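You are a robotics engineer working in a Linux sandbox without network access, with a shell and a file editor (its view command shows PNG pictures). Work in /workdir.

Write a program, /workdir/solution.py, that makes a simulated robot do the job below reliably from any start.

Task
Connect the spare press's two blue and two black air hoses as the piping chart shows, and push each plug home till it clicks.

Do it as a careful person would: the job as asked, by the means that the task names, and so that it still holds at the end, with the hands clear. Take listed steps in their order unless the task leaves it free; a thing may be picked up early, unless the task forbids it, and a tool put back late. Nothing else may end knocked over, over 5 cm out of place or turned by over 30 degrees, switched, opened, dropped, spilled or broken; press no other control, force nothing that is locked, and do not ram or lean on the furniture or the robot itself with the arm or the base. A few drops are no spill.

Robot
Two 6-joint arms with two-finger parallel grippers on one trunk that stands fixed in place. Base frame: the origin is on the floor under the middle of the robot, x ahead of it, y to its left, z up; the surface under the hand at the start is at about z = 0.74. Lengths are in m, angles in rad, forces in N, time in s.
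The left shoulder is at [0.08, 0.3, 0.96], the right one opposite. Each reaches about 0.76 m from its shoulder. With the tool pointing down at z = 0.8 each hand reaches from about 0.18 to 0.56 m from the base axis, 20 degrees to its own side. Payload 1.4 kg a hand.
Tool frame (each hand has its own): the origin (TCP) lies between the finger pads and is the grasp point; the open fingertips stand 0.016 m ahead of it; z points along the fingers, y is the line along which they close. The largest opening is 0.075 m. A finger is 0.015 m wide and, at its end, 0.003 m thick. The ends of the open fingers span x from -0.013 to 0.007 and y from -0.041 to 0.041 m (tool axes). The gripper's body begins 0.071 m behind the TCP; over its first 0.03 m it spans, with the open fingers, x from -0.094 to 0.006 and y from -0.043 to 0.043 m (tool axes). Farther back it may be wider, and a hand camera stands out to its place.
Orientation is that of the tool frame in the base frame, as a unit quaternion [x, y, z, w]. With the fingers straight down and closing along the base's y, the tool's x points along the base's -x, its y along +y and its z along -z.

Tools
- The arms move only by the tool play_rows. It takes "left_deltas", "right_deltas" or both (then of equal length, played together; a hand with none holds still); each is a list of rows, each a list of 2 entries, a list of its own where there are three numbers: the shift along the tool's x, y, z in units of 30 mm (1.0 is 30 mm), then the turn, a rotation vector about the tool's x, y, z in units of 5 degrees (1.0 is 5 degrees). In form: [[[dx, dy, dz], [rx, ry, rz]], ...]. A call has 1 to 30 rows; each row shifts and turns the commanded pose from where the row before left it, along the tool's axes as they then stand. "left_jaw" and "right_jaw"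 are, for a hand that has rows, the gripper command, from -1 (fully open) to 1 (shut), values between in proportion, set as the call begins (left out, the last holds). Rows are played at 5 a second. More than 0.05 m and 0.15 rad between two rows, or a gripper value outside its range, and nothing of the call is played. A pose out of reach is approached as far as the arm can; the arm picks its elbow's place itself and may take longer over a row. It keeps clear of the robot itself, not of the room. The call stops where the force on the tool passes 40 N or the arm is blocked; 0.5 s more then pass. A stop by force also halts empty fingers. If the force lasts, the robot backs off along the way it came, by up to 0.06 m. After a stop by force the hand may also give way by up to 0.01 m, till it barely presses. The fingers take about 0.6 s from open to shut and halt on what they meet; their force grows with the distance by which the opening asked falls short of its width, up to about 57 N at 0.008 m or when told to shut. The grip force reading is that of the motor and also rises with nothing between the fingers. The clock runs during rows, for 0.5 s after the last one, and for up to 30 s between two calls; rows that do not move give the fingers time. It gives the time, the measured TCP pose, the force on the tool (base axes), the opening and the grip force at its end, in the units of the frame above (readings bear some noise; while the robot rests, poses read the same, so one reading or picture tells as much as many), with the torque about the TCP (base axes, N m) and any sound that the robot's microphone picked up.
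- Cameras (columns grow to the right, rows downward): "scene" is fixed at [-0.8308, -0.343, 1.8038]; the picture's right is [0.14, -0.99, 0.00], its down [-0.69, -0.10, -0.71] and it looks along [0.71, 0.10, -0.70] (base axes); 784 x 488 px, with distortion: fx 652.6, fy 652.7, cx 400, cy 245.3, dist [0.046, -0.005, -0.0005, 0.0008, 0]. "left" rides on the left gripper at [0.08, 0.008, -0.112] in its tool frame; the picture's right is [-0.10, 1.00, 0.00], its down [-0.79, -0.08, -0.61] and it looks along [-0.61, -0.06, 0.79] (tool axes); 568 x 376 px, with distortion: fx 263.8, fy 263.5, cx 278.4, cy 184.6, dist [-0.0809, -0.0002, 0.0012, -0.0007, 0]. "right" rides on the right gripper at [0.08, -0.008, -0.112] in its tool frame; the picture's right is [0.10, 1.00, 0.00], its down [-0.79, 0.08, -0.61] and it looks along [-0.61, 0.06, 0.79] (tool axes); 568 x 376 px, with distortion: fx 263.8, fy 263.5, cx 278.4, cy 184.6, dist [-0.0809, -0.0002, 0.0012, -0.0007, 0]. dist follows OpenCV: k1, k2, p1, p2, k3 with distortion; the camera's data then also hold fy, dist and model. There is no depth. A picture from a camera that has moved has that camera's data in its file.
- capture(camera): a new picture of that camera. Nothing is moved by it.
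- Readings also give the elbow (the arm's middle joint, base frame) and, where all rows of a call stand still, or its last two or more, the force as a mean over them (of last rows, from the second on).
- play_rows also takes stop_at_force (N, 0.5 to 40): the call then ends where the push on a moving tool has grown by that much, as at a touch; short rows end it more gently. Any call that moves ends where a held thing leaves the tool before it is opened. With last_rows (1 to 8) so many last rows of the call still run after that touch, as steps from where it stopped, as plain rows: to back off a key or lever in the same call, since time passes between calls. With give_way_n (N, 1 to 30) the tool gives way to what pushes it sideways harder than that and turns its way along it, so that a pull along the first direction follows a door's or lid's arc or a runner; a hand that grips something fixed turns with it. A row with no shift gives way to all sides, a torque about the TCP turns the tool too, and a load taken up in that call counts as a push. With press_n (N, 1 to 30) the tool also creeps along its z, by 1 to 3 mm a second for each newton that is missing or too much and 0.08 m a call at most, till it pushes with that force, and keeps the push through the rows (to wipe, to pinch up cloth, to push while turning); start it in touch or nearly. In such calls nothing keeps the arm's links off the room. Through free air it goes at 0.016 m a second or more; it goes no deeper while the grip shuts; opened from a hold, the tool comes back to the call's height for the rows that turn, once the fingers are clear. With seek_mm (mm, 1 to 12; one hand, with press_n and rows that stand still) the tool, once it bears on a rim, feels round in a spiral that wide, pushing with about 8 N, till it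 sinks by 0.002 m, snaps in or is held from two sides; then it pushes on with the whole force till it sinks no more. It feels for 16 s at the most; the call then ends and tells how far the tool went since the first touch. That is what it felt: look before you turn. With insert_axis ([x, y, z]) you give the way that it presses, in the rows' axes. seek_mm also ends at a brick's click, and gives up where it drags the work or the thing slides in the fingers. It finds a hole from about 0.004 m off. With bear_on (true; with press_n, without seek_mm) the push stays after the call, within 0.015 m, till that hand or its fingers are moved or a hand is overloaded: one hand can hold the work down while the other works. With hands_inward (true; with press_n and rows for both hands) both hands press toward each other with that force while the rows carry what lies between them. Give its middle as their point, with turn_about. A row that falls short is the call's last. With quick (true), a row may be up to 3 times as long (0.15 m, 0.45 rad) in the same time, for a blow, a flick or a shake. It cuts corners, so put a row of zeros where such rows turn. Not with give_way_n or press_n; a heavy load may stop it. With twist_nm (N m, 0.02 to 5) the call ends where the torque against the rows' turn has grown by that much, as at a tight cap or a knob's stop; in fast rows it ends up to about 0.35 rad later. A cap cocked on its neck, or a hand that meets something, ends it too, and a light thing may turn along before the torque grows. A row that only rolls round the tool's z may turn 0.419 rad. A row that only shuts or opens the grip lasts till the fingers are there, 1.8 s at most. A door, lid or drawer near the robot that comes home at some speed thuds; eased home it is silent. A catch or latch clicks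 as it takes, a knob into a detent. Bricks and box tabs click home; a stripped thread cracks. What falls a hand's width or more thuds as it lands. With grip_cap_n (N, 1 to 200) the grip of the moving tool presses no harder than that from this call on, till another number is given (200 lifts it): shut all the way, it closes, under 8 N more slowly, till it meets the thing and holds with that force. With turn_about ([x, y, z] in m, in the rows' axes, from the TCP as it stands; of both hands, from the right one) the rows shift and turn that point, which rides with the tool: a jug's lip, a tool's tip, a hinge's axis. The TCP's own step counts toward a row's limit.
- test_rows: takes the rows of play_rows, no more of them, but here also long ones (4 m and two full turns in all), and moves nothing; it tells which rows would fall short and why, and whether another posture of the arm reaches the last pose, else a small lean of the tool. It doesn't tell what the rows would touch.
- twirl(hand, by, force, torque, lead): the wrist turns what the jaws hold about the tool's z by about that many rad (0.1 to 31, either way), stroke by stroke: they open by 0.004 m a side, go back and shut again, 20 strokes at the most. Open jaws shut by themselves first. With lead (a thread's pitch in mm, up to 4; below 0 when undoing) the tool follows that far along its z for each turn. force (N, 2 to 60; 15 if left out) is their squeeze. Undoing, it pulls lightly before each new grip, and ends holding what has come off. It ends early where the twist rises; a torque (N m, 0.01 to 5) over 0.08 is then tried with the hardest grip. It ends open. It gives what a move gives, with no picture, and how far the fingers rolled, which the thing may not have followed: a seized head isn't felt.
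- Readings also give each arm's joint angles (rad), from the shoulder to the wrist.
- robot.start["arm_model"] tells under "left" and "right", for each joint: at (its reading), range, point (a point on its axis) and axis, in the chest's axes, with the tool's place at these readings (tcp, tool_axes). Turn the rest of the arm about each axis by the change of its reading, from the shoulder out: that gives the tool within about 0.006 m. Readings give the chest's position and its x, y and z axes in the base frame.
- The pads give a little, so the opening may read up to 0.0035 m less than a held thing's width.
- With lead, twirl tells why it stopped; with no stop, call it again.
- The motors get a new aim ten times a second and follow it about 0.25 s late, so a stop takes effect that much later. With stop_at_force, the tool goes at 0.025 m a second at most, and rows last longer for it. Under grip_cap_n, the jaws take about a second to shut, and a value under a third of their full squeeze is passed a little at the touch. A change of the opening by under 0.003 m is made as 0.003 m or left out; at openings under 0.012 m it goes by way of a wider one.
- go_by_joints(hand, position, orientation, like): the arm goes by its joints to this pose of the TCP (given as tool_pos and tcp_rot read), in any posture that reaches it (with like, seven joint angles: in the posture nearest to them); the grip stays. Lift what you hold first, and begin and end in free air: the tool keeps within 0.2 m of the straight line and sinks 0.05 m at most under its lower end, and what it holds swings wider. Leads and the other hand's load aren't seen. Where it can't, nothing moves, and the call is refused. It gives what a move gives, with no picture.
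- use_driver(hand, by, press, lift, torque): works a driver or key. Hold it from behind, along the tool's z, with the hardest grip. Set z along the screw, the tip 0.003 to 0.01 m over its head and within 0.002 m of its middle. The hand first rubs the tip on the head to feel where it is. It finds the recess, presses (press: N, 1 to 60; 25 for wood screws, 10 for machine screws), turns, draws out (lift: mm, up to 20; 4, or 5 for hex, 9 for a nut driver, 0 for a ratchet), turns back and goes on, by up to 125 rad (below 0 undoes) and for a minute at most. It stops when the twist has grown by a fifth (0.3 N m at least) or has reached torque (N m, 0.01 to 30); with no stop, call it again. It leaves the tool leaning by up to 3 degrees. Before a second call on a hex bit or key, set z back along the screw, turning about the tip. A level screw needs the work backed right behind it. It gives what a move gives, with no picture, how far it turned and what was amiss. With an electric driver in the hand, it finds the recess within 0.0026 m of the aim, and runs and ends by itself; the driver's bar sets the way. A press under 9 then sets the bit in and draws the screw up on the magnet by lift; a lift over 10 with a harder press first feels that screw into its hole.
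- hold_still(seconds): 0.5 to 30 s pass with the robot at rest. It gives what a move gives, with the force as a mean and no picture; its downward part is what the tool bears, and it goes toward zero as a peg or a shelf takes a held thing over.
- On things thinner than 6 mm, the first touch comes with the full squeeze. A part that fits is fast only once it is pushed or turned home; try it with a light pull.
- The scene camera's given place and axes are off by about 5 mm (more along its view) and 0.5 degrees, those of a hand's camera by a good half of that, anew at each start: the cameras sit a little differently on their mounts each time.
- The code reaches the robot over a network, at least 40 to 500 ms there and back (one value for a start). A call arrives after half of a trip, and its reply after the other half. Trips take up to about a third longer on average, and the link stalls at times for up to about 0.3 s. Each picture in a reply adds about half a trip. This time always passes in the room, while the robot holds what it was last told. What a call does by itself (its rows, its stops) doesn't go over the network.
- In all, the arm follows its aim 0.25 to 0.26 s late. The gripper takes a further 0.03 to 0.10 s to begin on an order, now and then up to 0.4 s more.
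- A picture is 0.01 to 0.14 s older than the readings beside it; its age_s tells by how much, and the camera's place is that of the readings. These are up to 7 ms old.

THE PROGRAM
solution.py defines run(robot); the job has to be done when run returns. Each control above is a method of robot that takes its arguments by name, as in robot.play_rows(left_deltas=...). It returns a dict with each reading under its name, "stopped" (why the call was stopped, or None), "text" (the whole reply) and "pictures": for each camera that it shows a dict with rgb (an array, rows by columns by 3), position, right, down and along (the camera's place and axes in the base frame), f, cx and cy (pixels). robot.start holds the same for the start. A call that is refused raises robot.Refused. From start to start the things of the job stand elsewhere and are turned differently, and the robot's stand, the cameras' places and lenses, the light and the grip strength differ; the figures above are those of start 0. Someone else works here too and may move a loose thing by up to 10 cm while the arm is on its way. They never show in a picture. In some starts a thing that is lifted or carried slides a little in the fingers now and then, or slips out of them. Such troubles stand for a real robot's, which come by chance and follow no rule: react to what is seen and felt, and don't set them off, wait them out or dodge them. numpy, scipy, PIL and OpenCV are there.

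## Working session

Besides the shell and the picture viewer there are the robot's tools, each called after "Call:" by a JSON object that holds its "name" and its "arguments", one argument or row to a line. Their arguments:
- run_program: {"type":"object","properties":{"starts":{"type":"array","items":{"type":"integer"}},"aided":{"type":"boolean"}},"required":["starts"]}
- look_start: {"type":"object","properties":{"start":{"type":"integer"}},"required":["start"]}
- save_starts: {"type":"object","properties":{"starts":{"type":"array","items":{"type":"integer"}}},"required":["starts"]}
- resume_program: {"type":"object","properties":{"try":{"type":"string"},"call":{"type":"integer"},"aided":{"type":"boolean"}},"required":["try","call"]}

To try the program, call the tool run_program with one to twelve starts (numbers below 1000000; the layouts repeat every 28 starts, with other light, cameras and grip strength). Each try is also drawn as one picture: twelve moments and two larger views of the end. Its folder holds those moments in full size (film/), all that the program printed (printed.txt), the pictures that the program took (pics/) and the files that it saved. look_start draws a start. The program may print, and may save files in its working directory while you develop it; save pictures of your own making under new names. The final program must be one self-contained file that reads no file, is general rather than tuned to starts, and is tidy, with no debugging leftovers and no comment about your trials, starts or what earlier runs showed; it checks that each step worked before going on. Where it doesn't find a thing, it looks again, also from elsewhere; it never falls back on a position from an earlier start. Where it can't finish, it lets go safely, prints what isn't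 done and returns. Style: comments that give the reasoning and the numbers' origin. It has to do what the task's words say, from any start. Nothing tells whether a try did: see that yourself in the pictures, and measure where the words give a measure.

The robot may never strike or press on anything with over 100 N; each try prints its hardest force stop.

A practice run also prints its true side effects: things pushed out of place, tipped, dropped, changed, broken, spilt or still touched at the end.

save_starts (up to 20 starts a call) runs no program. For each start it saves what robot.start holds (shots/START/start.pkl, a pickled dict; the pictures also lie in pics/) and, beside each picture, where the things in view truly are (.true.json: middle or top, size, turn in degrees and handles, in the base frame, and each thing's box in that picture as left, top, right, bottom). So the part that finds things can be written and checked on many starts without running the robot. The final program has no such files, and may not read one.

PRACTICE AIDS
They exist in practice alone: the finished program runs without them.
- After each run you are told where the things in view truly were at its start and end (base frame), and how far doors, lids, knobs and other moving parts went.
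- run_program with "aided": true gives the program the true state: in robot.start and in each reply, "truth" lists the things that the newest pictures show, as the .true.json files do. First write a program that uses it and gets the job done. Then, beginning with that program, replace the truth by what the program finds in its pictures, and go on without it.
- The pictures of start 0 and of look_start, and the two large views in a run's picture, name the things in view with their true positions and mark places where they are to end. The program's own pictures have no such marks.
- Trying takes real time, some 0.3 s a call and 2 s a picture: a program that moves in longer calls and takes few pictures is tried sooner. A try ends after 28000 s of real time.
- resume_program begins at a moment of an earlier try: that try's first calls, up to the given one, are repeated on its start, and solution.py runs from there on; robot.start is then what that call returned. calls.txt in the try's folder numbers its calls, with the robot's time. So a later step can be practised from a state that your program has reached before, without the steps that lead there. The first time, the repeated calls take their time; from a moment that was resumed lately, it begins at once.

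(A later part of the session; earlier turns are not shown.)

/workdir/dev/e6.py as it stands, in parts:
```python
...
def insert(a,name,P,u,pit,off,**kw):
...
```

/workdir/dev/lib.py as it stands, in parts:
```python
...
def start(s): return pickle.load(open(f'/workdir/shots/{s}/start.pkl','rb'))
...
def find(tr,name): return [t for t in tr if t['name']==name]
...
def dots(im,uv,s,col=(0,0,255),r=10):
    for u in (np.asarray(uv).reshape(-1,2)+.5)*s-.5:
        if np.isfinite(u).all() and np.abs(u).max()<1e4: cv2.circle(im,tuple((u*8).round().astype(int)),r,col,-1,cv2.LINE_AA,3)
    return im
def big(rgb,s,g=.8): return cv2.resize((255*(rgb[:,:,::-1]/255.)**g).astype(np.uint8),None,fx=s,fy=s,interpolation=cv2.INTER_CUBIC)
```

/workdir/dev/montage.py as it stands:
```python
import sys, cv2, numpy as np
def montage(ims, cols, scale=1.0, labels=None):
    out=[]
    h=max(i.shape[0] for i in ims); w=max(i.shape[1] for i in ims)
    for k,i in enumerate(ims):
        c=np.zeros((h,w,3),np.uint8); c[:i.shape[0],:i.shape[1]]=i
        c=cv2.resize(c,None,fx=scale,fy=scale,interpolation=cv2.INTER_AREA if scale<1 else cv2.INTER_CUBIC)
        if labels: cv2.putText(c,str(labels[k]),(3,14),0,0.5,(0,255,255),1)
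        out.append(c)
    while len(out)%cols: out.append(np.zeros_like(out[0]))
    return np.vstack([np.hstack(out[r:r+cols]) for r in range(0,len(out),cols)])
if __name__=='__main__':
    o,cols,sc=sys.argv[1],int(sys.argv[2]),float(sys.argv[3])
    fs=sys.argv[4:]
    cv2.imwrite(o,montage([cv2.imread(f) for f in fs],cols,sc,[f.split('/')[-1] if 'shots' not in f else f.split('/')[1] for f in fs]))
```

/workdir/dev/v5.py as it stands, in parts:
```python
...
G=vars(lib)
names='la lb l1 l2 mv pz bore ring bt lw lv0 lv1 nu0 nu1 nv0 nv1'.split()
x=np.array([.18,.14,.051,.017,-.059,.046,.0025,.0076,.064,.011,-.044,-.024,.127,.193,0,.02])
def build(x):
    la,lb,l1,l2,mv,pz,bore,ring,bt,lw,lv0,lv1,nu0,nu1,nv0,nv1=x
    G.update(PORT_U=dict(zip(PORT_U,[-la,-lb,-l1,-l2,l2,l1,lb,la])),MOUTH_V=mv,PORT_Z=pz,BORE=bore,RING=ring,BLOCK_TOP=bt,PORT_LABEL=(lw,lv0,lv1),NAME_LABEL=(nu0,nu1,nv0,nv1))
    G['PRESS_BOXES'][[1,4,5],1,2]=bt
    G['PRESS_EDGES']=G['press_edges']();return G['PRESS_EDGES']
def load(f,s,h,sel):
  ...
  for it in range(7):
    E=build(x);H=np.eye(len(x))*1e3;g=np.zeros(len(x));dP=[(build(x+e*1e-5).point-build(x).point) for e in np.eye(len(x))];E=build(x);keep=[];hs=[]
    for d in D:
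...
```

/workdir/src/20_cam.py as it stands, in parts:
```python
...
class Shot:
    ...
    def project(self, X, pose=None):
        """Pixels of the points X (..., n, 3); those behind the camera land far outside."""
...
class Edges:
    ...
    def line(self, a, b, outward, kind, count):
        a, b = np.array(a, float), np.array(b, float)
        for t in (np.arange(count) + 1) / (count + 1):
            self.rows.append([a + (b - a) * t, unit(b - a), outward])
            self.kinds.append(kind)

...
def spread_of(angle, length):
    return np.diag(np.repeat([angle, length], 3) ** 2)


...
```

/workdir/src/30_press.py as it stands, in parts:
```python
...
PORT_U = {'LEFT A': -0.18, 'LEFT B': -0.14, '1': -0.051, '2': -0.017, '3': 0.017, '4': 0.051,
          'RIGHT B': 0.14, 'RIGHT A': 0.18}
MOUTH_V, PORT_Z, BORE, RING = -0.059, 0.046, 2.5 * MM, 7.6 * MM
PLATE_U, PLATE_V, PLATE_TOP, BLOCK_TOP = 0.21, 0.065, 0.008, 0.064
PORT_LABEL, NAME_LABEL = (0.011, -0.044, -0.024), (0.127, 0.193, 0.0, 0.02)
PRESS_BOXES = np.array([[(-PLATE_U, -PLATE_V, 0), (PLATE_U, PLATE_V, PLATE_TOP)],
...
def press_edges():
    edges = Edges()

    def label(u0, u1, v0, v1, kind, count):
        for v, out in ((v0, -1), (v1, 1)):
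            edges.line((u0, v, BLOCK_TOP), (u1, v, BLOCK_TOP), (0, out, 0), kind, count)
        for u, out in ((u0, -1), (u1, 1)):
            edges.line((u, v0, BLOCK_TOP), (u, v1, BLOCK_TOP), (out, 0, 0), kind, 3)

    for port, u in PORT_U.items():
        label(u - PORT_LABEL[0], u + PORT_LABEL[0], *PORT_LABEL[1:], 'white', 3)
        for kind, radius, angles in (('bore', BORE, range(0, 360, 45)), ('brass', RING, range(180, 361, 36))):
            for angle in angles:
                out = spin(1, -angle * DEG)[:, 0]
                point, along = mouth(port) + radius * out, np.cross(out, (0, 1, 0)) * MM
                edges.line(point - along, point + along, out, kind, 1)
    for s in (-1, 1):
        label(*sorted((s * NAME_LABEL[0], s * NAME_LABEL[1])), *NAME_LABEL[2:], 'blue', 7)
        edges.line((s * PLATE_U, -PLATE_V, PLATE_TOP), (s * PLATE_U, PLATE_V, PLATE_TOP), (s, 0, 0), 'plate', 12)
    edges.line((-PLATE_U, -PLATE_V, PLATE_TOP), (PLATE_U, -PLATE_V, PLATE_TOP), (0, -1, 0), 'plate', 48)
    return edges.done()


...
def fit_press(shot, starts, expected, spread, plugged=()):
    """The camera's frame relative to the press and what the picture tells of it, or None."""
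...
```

```bash
cd /workdir; cat > dev/v6.py <<'E'
from v5 import *
x=np.array([179.38,139.47,50.76,16.92,-59.06,43,2.28,6.95,62.81,11.26,-48.18,-22.87,126.87,191.9,.19,20.72])*MM
E=build(x)
D=load('runs/004_start7/log.pkl',7,'right',slice(12,24,10))+load('runs/010_start2/logl.pkl',2,'left',slice(0,1))
ims=[]
for d in D:
    sh=d[0];pose=fit_press(sh,[d[1]],d[1],spread_of(.2,.1))[0]
    u0=.16 if d is D[0] else -.034
    c=sh.project(np.array([[u0,-.05,.04]]),pose)[0].astype(int);im=big(sh.rgb,7)
    dots(im,sh.project(E.point,pose),7,r=12)
    for z,col in((0,(255,0,0)),(-.002,(255,255,0)),(-.004,(0,255,255))): dots(im,sh.project(np.c_[np.linspace(-.21,.21,30),np.full(30,-.065),np.full(30,z)],pose),7,col,12)
    y0,x0=max(c[1]-55,0)*7,max(c[0]-45,0)*7;ims.append(im[y0:y0+750,x0:x0+630])
cv2.imwrite('/tmp/m.png',montage(ims,3))
E
python3 dev/v6.py; for r in 012 013 014; do tail -n 4 runs/${r}_start2/printed.txt | cut -c1-260; done; python3 - <<'E'
import sys;sys.path.insert(0,'/workdir/dev')
from lib import *
for r in ('012','013'):
  L=pickle.load(open(f'/workdir/runs/{r}_start2/logl.pkl','rb'))
  for e in L[-6:]:
    if e['truth']:
      t=min(find(e['truth'],'black hose plug'),key=lambda t:np.linalg.norm(np.array(t['centre'])-e['read']['left_tool_pos']));print(r,t['centre'],t['tilt'],t['foot_top_z'],e['read']['left_width'],find(e['truth'],'spare press')[0]['centre'])
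E
```

```text
[   99.   627. -1306.   801.   -73.  -101.] [-0.12, 0.24, 0.06]
 tip [-1.1 80.2 22.2] dir [-0.202  0.876 -0.438] inhand [-0.0196 -0.0021  0.0198] [-0.89   0.192  0.412] [([0.518, -0.001, 0.787], -87.0)]
rest p [0.5135 0.1412 0.8293] e [91.3  4.4 33.3] [-1.4  7.2 -0.1] F [-1.4, -0.8, 7.4] w 0.0123 52.4 []
 tip [-1.1 81.2 22.2] dir [-0.202  0.876 -0.438] inhand [-0.017  -0.0013  0.0218] [-0.884  0.192  0.426] [([0.518, -0.001, 0.787], -87.0)]
 tip [-0.3  7.7  1.3] dir [-0.017  1.     0.017] inhand [-0.0218 -0.0028  0.0131] [-0.993 -0.005  0.117] [[0.518, -0.001]]
STOP stopped in row 2 (left hand): the arm was blocked; the commanded pose is now the measured one
F 20 e [  49.  -21. -115. -431.  148.    6.] tau [ 0.15  0.13 -0.05 -0.11  0.03  0.03] F [-0.5 -0.1  0.5] ['heard: snap', 'stops so far: 1', 'stopped in row 2 (left hand): the arm was blocked; the commanded pose is now the measured one']
 tip [-1.1 11.8  1.3] dir [-0.017  1.     0.017] inhand [-0.0271 -0.0027  0.0133] [-0.994  0.003  0.111] [[0.518, -0.001]]
STOP stopped in row 1 (left hand): the arm was blocked; the commanded pose is now the measured one
F 25.0 e [  59.  -35. -125. -566.  192.    9.] tau [ 0.34  0.45  0.1  -0.09  0.06  0.07] F [-0.9 -0.3  1.2] ['stops so far: 4', 'stopped in row 1 (left hand): the arm was blocked; the commanded pose is now the measured one']
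  err 0.2071
 tip [-1.1 11.8  1. ] dir [-0.017  1.    -0.   ] inhand [-0.0278 -0.0021  0.0137] [-0.993  0.013  0.12 ] [[0.518, -0.001]]
012 [0.431, 0.135, 0.786] 89 [0.777, 0.796] 0.0123 [0.517, -0.001, 0.787]
012 [0.433, 0.135, 0.788] 84 [0.777, 0.799] 0.0123 [0.517, -0.001, 0.787]
012 [0.434, 0.135, 0.79] 77 [0.777, 0.803] 0.0123 [0.517, -0.001, 0.787]
012 [0.435, 0.135, 0.793] 69 [0.777, 0.808] 0.0123 [0.517, -0.001, 0.787]
012 [0.512, 0.136, 0.816] 64 [0.799, 0.833] 0.0123 [0.518, -0.001, 0.787]
012 [0.513, 0.136, 0.816] 64 [0.799, 0.833] 0.0123 [0.518, -0.001, 0.787]
013 [0.434, 0.135, 0.786] 91 [0.776, 0.795] 0.0123 [0.517, -0.001, 0.787]
013 [0.435, 0.135, 0.785] 92 [0.776, 0.795] 0.0123 [0.517, -0.001, 0.787]
013 [0.436, 0.135, 0.786] 91 [0.776, 0.795] 0.0123 [0.517, -0.001, 0.787]
013 [0.436, 0.135, 0.786] 91 [0.776, 0.795] 0.0123 [0.517, -0.001, 0.787]
013 [0.437, 0.135, 0.786] 91 [0.776, 0.795] 0.0123 [0.518, -0.001, 0.787]
013 [0.441, 0.136, 0.786] 91 [0.776, 0.795] 0.0123 [0.518, -0.001, 0.787]
```

View /tmp/m.png

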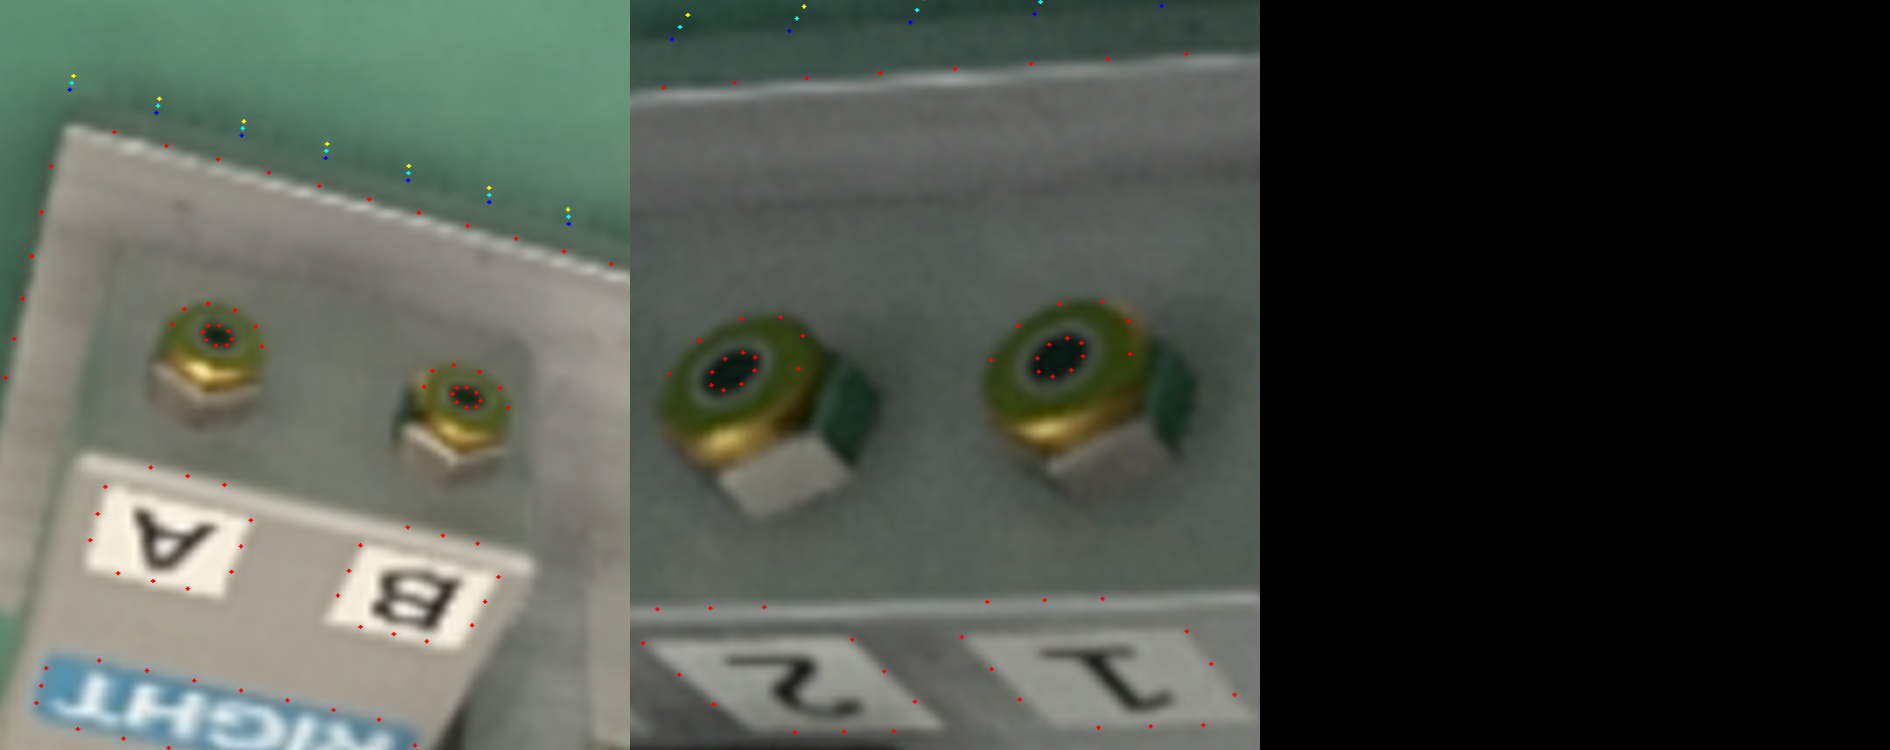

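```bash
cd /workdir; python3 - <<'E'
s=open('src/30_press.py').read()
s=s.replace("""    def label(u0, u1, v0, v1, kind, count):
        for v, out in ((v0, -1), (v1, 1)):
            edges.line((u0, v, BLOCK_TOP), (u1, v, BLOCK_TOP), (0, out, 0), kind, count)
        for u, out in ((u0, -1), (u1, 1)):
            edges.line((u, v0, BLOCK_TOP), (u, v1, BLOCK_TOP), (out, 0, 0), kind, 3)

    for port, u in PORT_U.items():
        label(u - PORT_LABEL[0], u + PORT_LABEL[0], *PORT_LABEL[1:], 'white', 3)
""","""    def label(u0, u1, v0, v1, kind, count, front):
        edges.line((u0, *front), (u1, *front), (0, -1, 0), kind, count)
        edges.line((u0, v1, BLOCK_TOP), (u1, v1, BLOCK_TOP), (0, 1, 0), kind, count)
        for u, out in ((u0, -1), (u1, 1)):
            edges.line((u, v0, BLOCK_TOP), (u, v1, BLOCK_TOP), (out, 0, 0), kind, 3)

    for port, u in PORT_U.items():
        # The block's bright bevel outshines the label's front edge right behind it.
        label(u - PORT_LABEL[0], u + PORT_LABEL[0], *PORT_LABEL[1:], 'white', 3, BEVEL)
""")
s=s.replace("*NAME_LABEL[2:], 'blue', 7)","*NAME_LABEL[2:], 'blue', 7, (NAME_LABEL[2], BLOCK_TOP))")
s=s.replace("PLATE_U, PLATE_V, PLATE_TOP, BLOCK_TOP = 0.21, 0.065, 0.008, 0.064","PLATE_U, PLATE_V, PLATE_TOP, BLOCK_TOP, BEVEL = 0.2107, 0.0653, 0.01, 0.065, (-0.047, 0.0635)")
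open('src/30_press.py','w').write(s)
s=open('dev/v5.py').read()
s=s.replace("la lb l1 l2 mv pz bore ring bt lw lv0 lv1","pu bv bz l2 mv pz bore ring bt lw lv0 lv1").replace("[.18,.14,.051,.017,-.059,.046,.0025,.0076,.064,.011,-.044,-.024,.127,.193,0,.02]","[.2107,-.047,.0635,.017,-.059,.045,.0023,.007,.065,.0113,-.043,-.023,.1274,.1926,0,.0207]")
s=s.replace("    la,lb,l1,l2,mv,","    la,lb,l1=.18,.14,.051;pu,bv,bz,l2,mv,").replace("G.update(","G.update(PLATE_U=pu,BEVEL=(bv,bz),").replace("H=np.eye(len(x))*1e3","H=np.diag([1e3]*10+[1e12]+[1e3]*5)")
open('dev/v5.py','w').write(s)
E
python3 dev/v5.py | cut -c1-1500 | tail -5
```

```text
39 0.94 {'pu': 210.84, 'bv': -46.65, 'bz': 62.96, 'l2': 16.98, 'mv': -59.71, 'pz': 45.07, 'bore': 2.26, 'ring': 6.94, 'bt': 65.3, 'lw': 11.31, 'lv0': -43.0, 'lv1': -22.97, 'nu0': 127.31, 'nu1': 192.5, 'nv0': 0.23, 'nv1': 20.76}
39 0.94 {'pu': 210.84, 'bv': -46.66, 'bz': 62.96, 'l2': 16.98, 'mv': -59.71, 'pz': 45.08, 'bore': 2.26, 'ring': 6.94, 'bt': 65.31, 'lw': 11.31, 'lv0': -43.0, 'lv1': -22.97, 'nu0': 127.31, 'nu1': 192.49, 'nv0': 0.23, 'nv1': 20.76}
[0.06 0.12 0.1  0.02 0.09 0.08 0.02 0.02 0.09 0.01 0.   0.1  0.09 0.07 0.08 0.07]
[0.98 0.98 0.97 0.99 0.97 0.97 0.97 0.98 0.97 0.97 0.86 0.94 0.94 0.94 0.93 0.95 0.96 0.98 0.9  0.92 0.94 0.93 0.92 0.93 0.91 0.93 0.92 0.96 0.97 0.98 0.86 0.9  0.9  0.86 0.87 0.89 0.84 0.53 0.92]
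[7.  1.  5.2] [-2.9  3.1  1. ] | [ 7.3 -0.4  4.5] [-3.4  2.7  0.9] | [ 6.9 -2.3  3.5] [-4.   2.1  0.9] | [ 6.1 -4.3  0.3] [-4.2  1.4  0.9] | [ 4.2 -9.1 -8.1] [-5.3  2.6  0.6] | [ 2.9 -8.  -3.3] [-4.   1.3  0.7] | [14.5  1.4 12.4] [-1.9 -0.9  0.7] | [ 7.4 -1.   3.4] [-3.7  2.8  0.7] | [ 7.8 -0.1  3.9] [-2.9  3.3  0.8] | [7.1 1.8 3.6] [-2.1  3.4  0.7] | [7.3 2.7 3. ] [-2.   3.3  0.8] | [8.  0.3 4.4] [-2.4  3.5  0.7] | [ 8.5 -0.8  5. ] [-3.1  3.3  0.6] | [ 8.8 -2.   5.1] [-3.6  2.8  0.7] | [ 8.8 -3.4  4.2] [-4.   2.3  0.7] | [ 9.2 -4.7  3. ] [-4.2  1.9  0.8] | [ 9.2 -5.1  2. ] [-4.6  1.5  0.8] | [ 9.8 -5.9  1.3] [-4.7  1.2  0.7] | [10.8 -8.3 -2.1] [-4.9  0.9  0.6] | [10.  -6.7 -0.8] [-4.8  1.5  0.7] | [10.4 -6.2  1.7] [-4.5  2.3  0.6] | [ 9.1 -5.6  0.3] [-4.1  2.3  0.7] | [ 8.4 -4.2  1.5] [-3.6  2.8  0.7] | [ 8.1 -2.2  1.7] [-3.2  3.1  0.5] | [ 7.6 -0.5  1.4] [-2.4  3.4  0.5] | [10.1 -0.7  4.4] [-2.2  3.   1. ] | [ 9.7 -0.9  4.1] [-3.5  2.2  1.2] | [10.2 -1.9  6.6] [-4.1  2.5  0.4] | [3.1 0.1 4.4] [-2.8  2.2  0.2] | [10.7 -1.   3. ] [-2.1  4.1  1.5] | [ 7.  -0.4  3.6] [-2.4  2.6  1. ] | [-4.1 -5.5 -2.4] [ 0.2 -1.9  1.2] | [-4.8 -5.7 -2.7] [ 0.2 -2.1  1. ] | [-4.9 -5.8 -2.9] [ 0.2 -1.6  0.9] | [-6.9 -6.6 -2.9] [ 0.2 -1.5  0.6] | [-7.3 -7.  -1.3] [ 0.2 -0.9  0.5] | [-5.7 -6.  -2.9] [ 0.3 -1.8  0.7] | [-15.2  -7.6 -17.3] [-0.2 -5.8 -0.1] | [-2.6 -5.3 -2.9] [ 0.2 -1.6  1.1] | 
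```

```bash
cd /workdir; python3 - <<'E'
s=open('src/30_press.py').read()
s=s.replace("MOUTH_V, PORT_Z, BORE, RING = -0.059, 0.046, 2.5 * MM, 7.6 * MM","MOUTH_V, PORT_Z, BORE, RING = -0.0597, 0.0451, 2.26 * MM, 6.95 * MM")
s=s.replace("0.2107, 0.0653, 0.01, 0.065, (-0.047, 0.0635)","0.2108, 0.0653, 0.01, 0.0653, (-0.0467, 0.063)")
s=s.replace("(0.011, -0.044, -0.024), (0.127, 0.193, 0.0, 0.02)","(0.0113, -0.043, -0.023), (0.1273, 0.1925, 0.0002, 0.0208)")
open('src/30_press.py','w').write(s)
E
grep -h -i -o "[^']*\(short\|reach\|stopped in\|left the\|slid\)[^']*" runs/*/printed.txt | sed 's/[0-9.]\+/N/g' | sort | uniq -c | sort -rn | head; python3 - <<'E'
import sys;sys.path.insert(0,'/workdir/dev')
from lib import *
L=pickle.load(open('/workdir/runs/010_start2/logl.pkl','rb'));p=L[0]['pic'];print({k:v for k,v in p.items() if k!='rgb'});print(L[0]['read'])
st=start(2);print(st['arm_model']['left'].keys() if isinstance(st['arm_model']['left'],dict) else '');print([k for k in st])
E
cat dev/t9.py | head -40; head -20 runs/015_start13/calls.txt | cut -c1-200
```

```text
      6 s body; short by N m and N rad; no clear posture reaches the last pose from here)
      5 stopped in row N (left hand): the arm was blocked; the commanded pose is now the measured one
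      5 STOP stopped in row N (left hand): the arm was blocked; the commanded pose is now the measured one
      4 right hand would fall short: row N (row N: the arm would meet the robot
      3 STOP stopped in row N (left hand): the force on the tool passed its limit at N N (the readings are from after the stop); the commanded pose is now the measured one
      2 right hand out of reach, approached as far as the arm can: row N (row N: joint N at its end (N is at the shoulder); short by N m and N rad)
      1 t take that pose from this posture; short by N m and N rad)"]
      1 s body; short by N m and N rad; no clear posture reaches the last pose from here)", 
      1 s body; short by N m and N rad)"]
      1 right hand would fall short: row N, N, N (row N: joint N at its end (N is at the shoulder); short by N m and N rad; no clear posture reaches the last pose from here)
{'position': array([0.3193, 0.1366, 0.8913]), 'right': array([0.0216, 0.9996, 0.0178]), 'down': array([ 0.6815, -0.0277,  0.7313]), 'along': array([ 0.7315, -0.0036, -0.6818]), 'f': 263.8, 'cx': 278.4, 'cy': 184.6, 'fy': 263.5, 'dist': array([-0.0809, -0.0002,  0.0012, -0.0007,  0.    ]), 'model': 'radial', 'age_s': 0.052}
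{'stopped': None, 'time': 49.0, 'left_tool_pos': [0.4163, 0.1368, 0.7942], 'left_tcp_rot': [-0.037, 0.996, 0.004, 0.081], 'left_force': [1.0, 0.6, 0.9], 'left_ft_torque': [-0.03, 0.0, 0.01], 'left_width': 0.0123, 'left_finger_force': 52.8, 'left_joint angles': [0.41, 0.653, 0.0, 1.703, 0.641, 1.648, 0.48], 'left_elbow': [0.225, 0.2279, 1.1701], 'right_tool_pos': [0.2482, -0.4503, 1.0011], 'right_tcp_rot': [0.344, 0.939, -0.006, 0.004], 'right_force': [-1.6, 1.7, -1.6], 'right_ft_torque': [-0.05, 0.01, -0.04], 'right_width': 0.0749, 'right_finger_force': 0.0, 'right_joint angles': [-0.674, 0.04, 0.0, 1.7, 1.391, 1.58, 0.028], 'right_elbow': [0.0841, -0.319, 1.224], 'chest position': [-0.0001, -0.0002, 0.9602], 'chest axes': [[1.0, 0.0, 0.0], [0.0, 1.0, 0.0], [0.0, 0.0, 1.0]]}
dict_keys(['at', 'range', 'point', 'axis', 'slides', 'tcp', 'tool_axes'])
['stopped', 'text', 'time', 'left_tool_pos', 'left_tcp_rot', 'left_force', 'left_ft_torque', 'left_width', 'left_finger_force', 'left_joint angles', 'left_elbow', 'right_tool_pos', 'right_tcp_rot', 'right_force', 'right_ft_torque', 'right_width', 'right_finger_force', 'right_joint angles', 'right_elbow', 'chest position', 'chest axes', 'pictures', 'arm_model']
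from explib import *
from layouts import truth
def line(a,b,n=6): return np.linspace(a,b,n)
def pts(w):
    f=[]
    for s in(-1,1):
        near=np.array([(.0065,.003,.016),(.0065,.0083,-.015),(.0065,.025,-.053),(.0065,.027,-.07)])
        far=np.array([(-.006,.003,.016),(-.034,.0083,-.015),(-.074,.025,-.053),(-.094,.027,-.07)])
        for E in(near,far):
            for a,b in zip(E[:-1],E[1:]):
                for k in (1,0): f.append(line(a,b)*[1,s*k,1]+[0,s*w/2,0])
    f.append(np.array(np.meshgrid(np.linspace(-.094,.006,9),np.linspace(-.043,.043,9),[-.071])).reshape(3,-1).T)
    f=np.vstack(f);X=np.c_[f,np.zeros(len(f))]
    return np.vstack([X,[[.084,0,-.117,.022]],np.c_[line([-.02,0,-.12],[.08,0,-.12]),np.full(6,.007)],np.c_[line([-.044,0,-.1],[-.044,0,-.24]),np.full(6,.033)]])
def dbox(X,lo,hi):
    lo,hi=np.array(lo),np.array(hi);d=np.abs(X-(lo+hi)/2)-(hi-lo)/2;return np.linalg.norm(np.maximum(d,0),axis=-1)+np.minimum(d.max(-1),0)
def dseg(X,a,b):
    t=np.clip((X-a)@(b-a)/((b-a)@(b-a)),0,1);return np.linalg.norm(X-a-t[:,None]*(b-a),axis=1)
PB=[((-.07,-.047,0),(.07,-.007,.064)),((-.022,-.022,0),(.022,-.008,.094)),((-.21,-.065,0),(.21,.065,.008)),((.123,-.047,0),(.195,.048,.064)),((-.195,-.047,0),(-.123,.048,.064)),((.104,-.008,0),(.125,.05,.086)),((-.125,-.008,0),(-.104,.05,.086))]
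LO=np.array([-2.58,-1.536,.035,-1.536,-1.536,-2.06]);HI=np.array([2.58,2.06,3.054,1.536,1.536,2.06])
X=pts(.02)
def clear(h,T,P):
    q=ik(h,T)
    if q is None or (q<LO+.04).any() or (q>HI-.04).any() or q[2]<.55: return None
    W=X[:,:3]@T[:3,:3].T+T[:3,3];_,_,pt=chain(h,q)
    a=min((dbox(W,(-.08,-.43,.8),(.16,.43,.855))-X[:,3]).min(),(dseg(W,pt[0]-[0,0,.1],pt[1])-.045-X[:,3]).min(),(dseg(W,pt[1],pt[2])-.033-X[:,3]).min())
    V=(W-P[:3,3])@P[:3,:3];b=min((dbox(V,*bx)-X[:,3]).min() for bx in PB)
    return a,b
if __name__=='__main__':
  for s in range(28):
    P=pressT(find(truth(s),'spare press')[0]);yaw=np.arctan2(P[1,1],P[0,1]);o='%2d'%s
    for u in (-.18,-.14,-.051,-.017,.017,.051,.14,.18):
        best=(-1,'x',0,0,0)
        for h in SIDE:
          for pit in (-10,-5,0,10,20):
            for roll in (0,15,-15,30,-30,45,-45):
                R=tool(yaw,pit*D,roll*D)
                # point on the plug axis at the finger's far edge, in tool axes
                edge=np.array([-.0135,0,.0095]) if pit<=0 else np.array([-.011,0,.0115]) if pit==10 else np.array([-.008,0,.014])
                gap=.008 if pit<=0 else .006
1 1.8 s go_by_joints
2 3.0 s play_rows
3 4.0 s play_rows
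4 4.8 s play_rows
5 5.6 s play_rows
6 5.7 s capture
7 6.5 s play_rows
8 7.2 s go_by_joints
9 8.0 s play_rows
10 8.8 s play_rows
11 9.5 s play_rows
12 10.3 s play_rows
13 11.1 s play_rows
14 11.8 s play_rows
15 12.8 s play_rows
16 12.9 s capture
17 14.0 s play_rows
18 14.1 s capture
19 15.1 s play_rows
20 15.2 s capture
```

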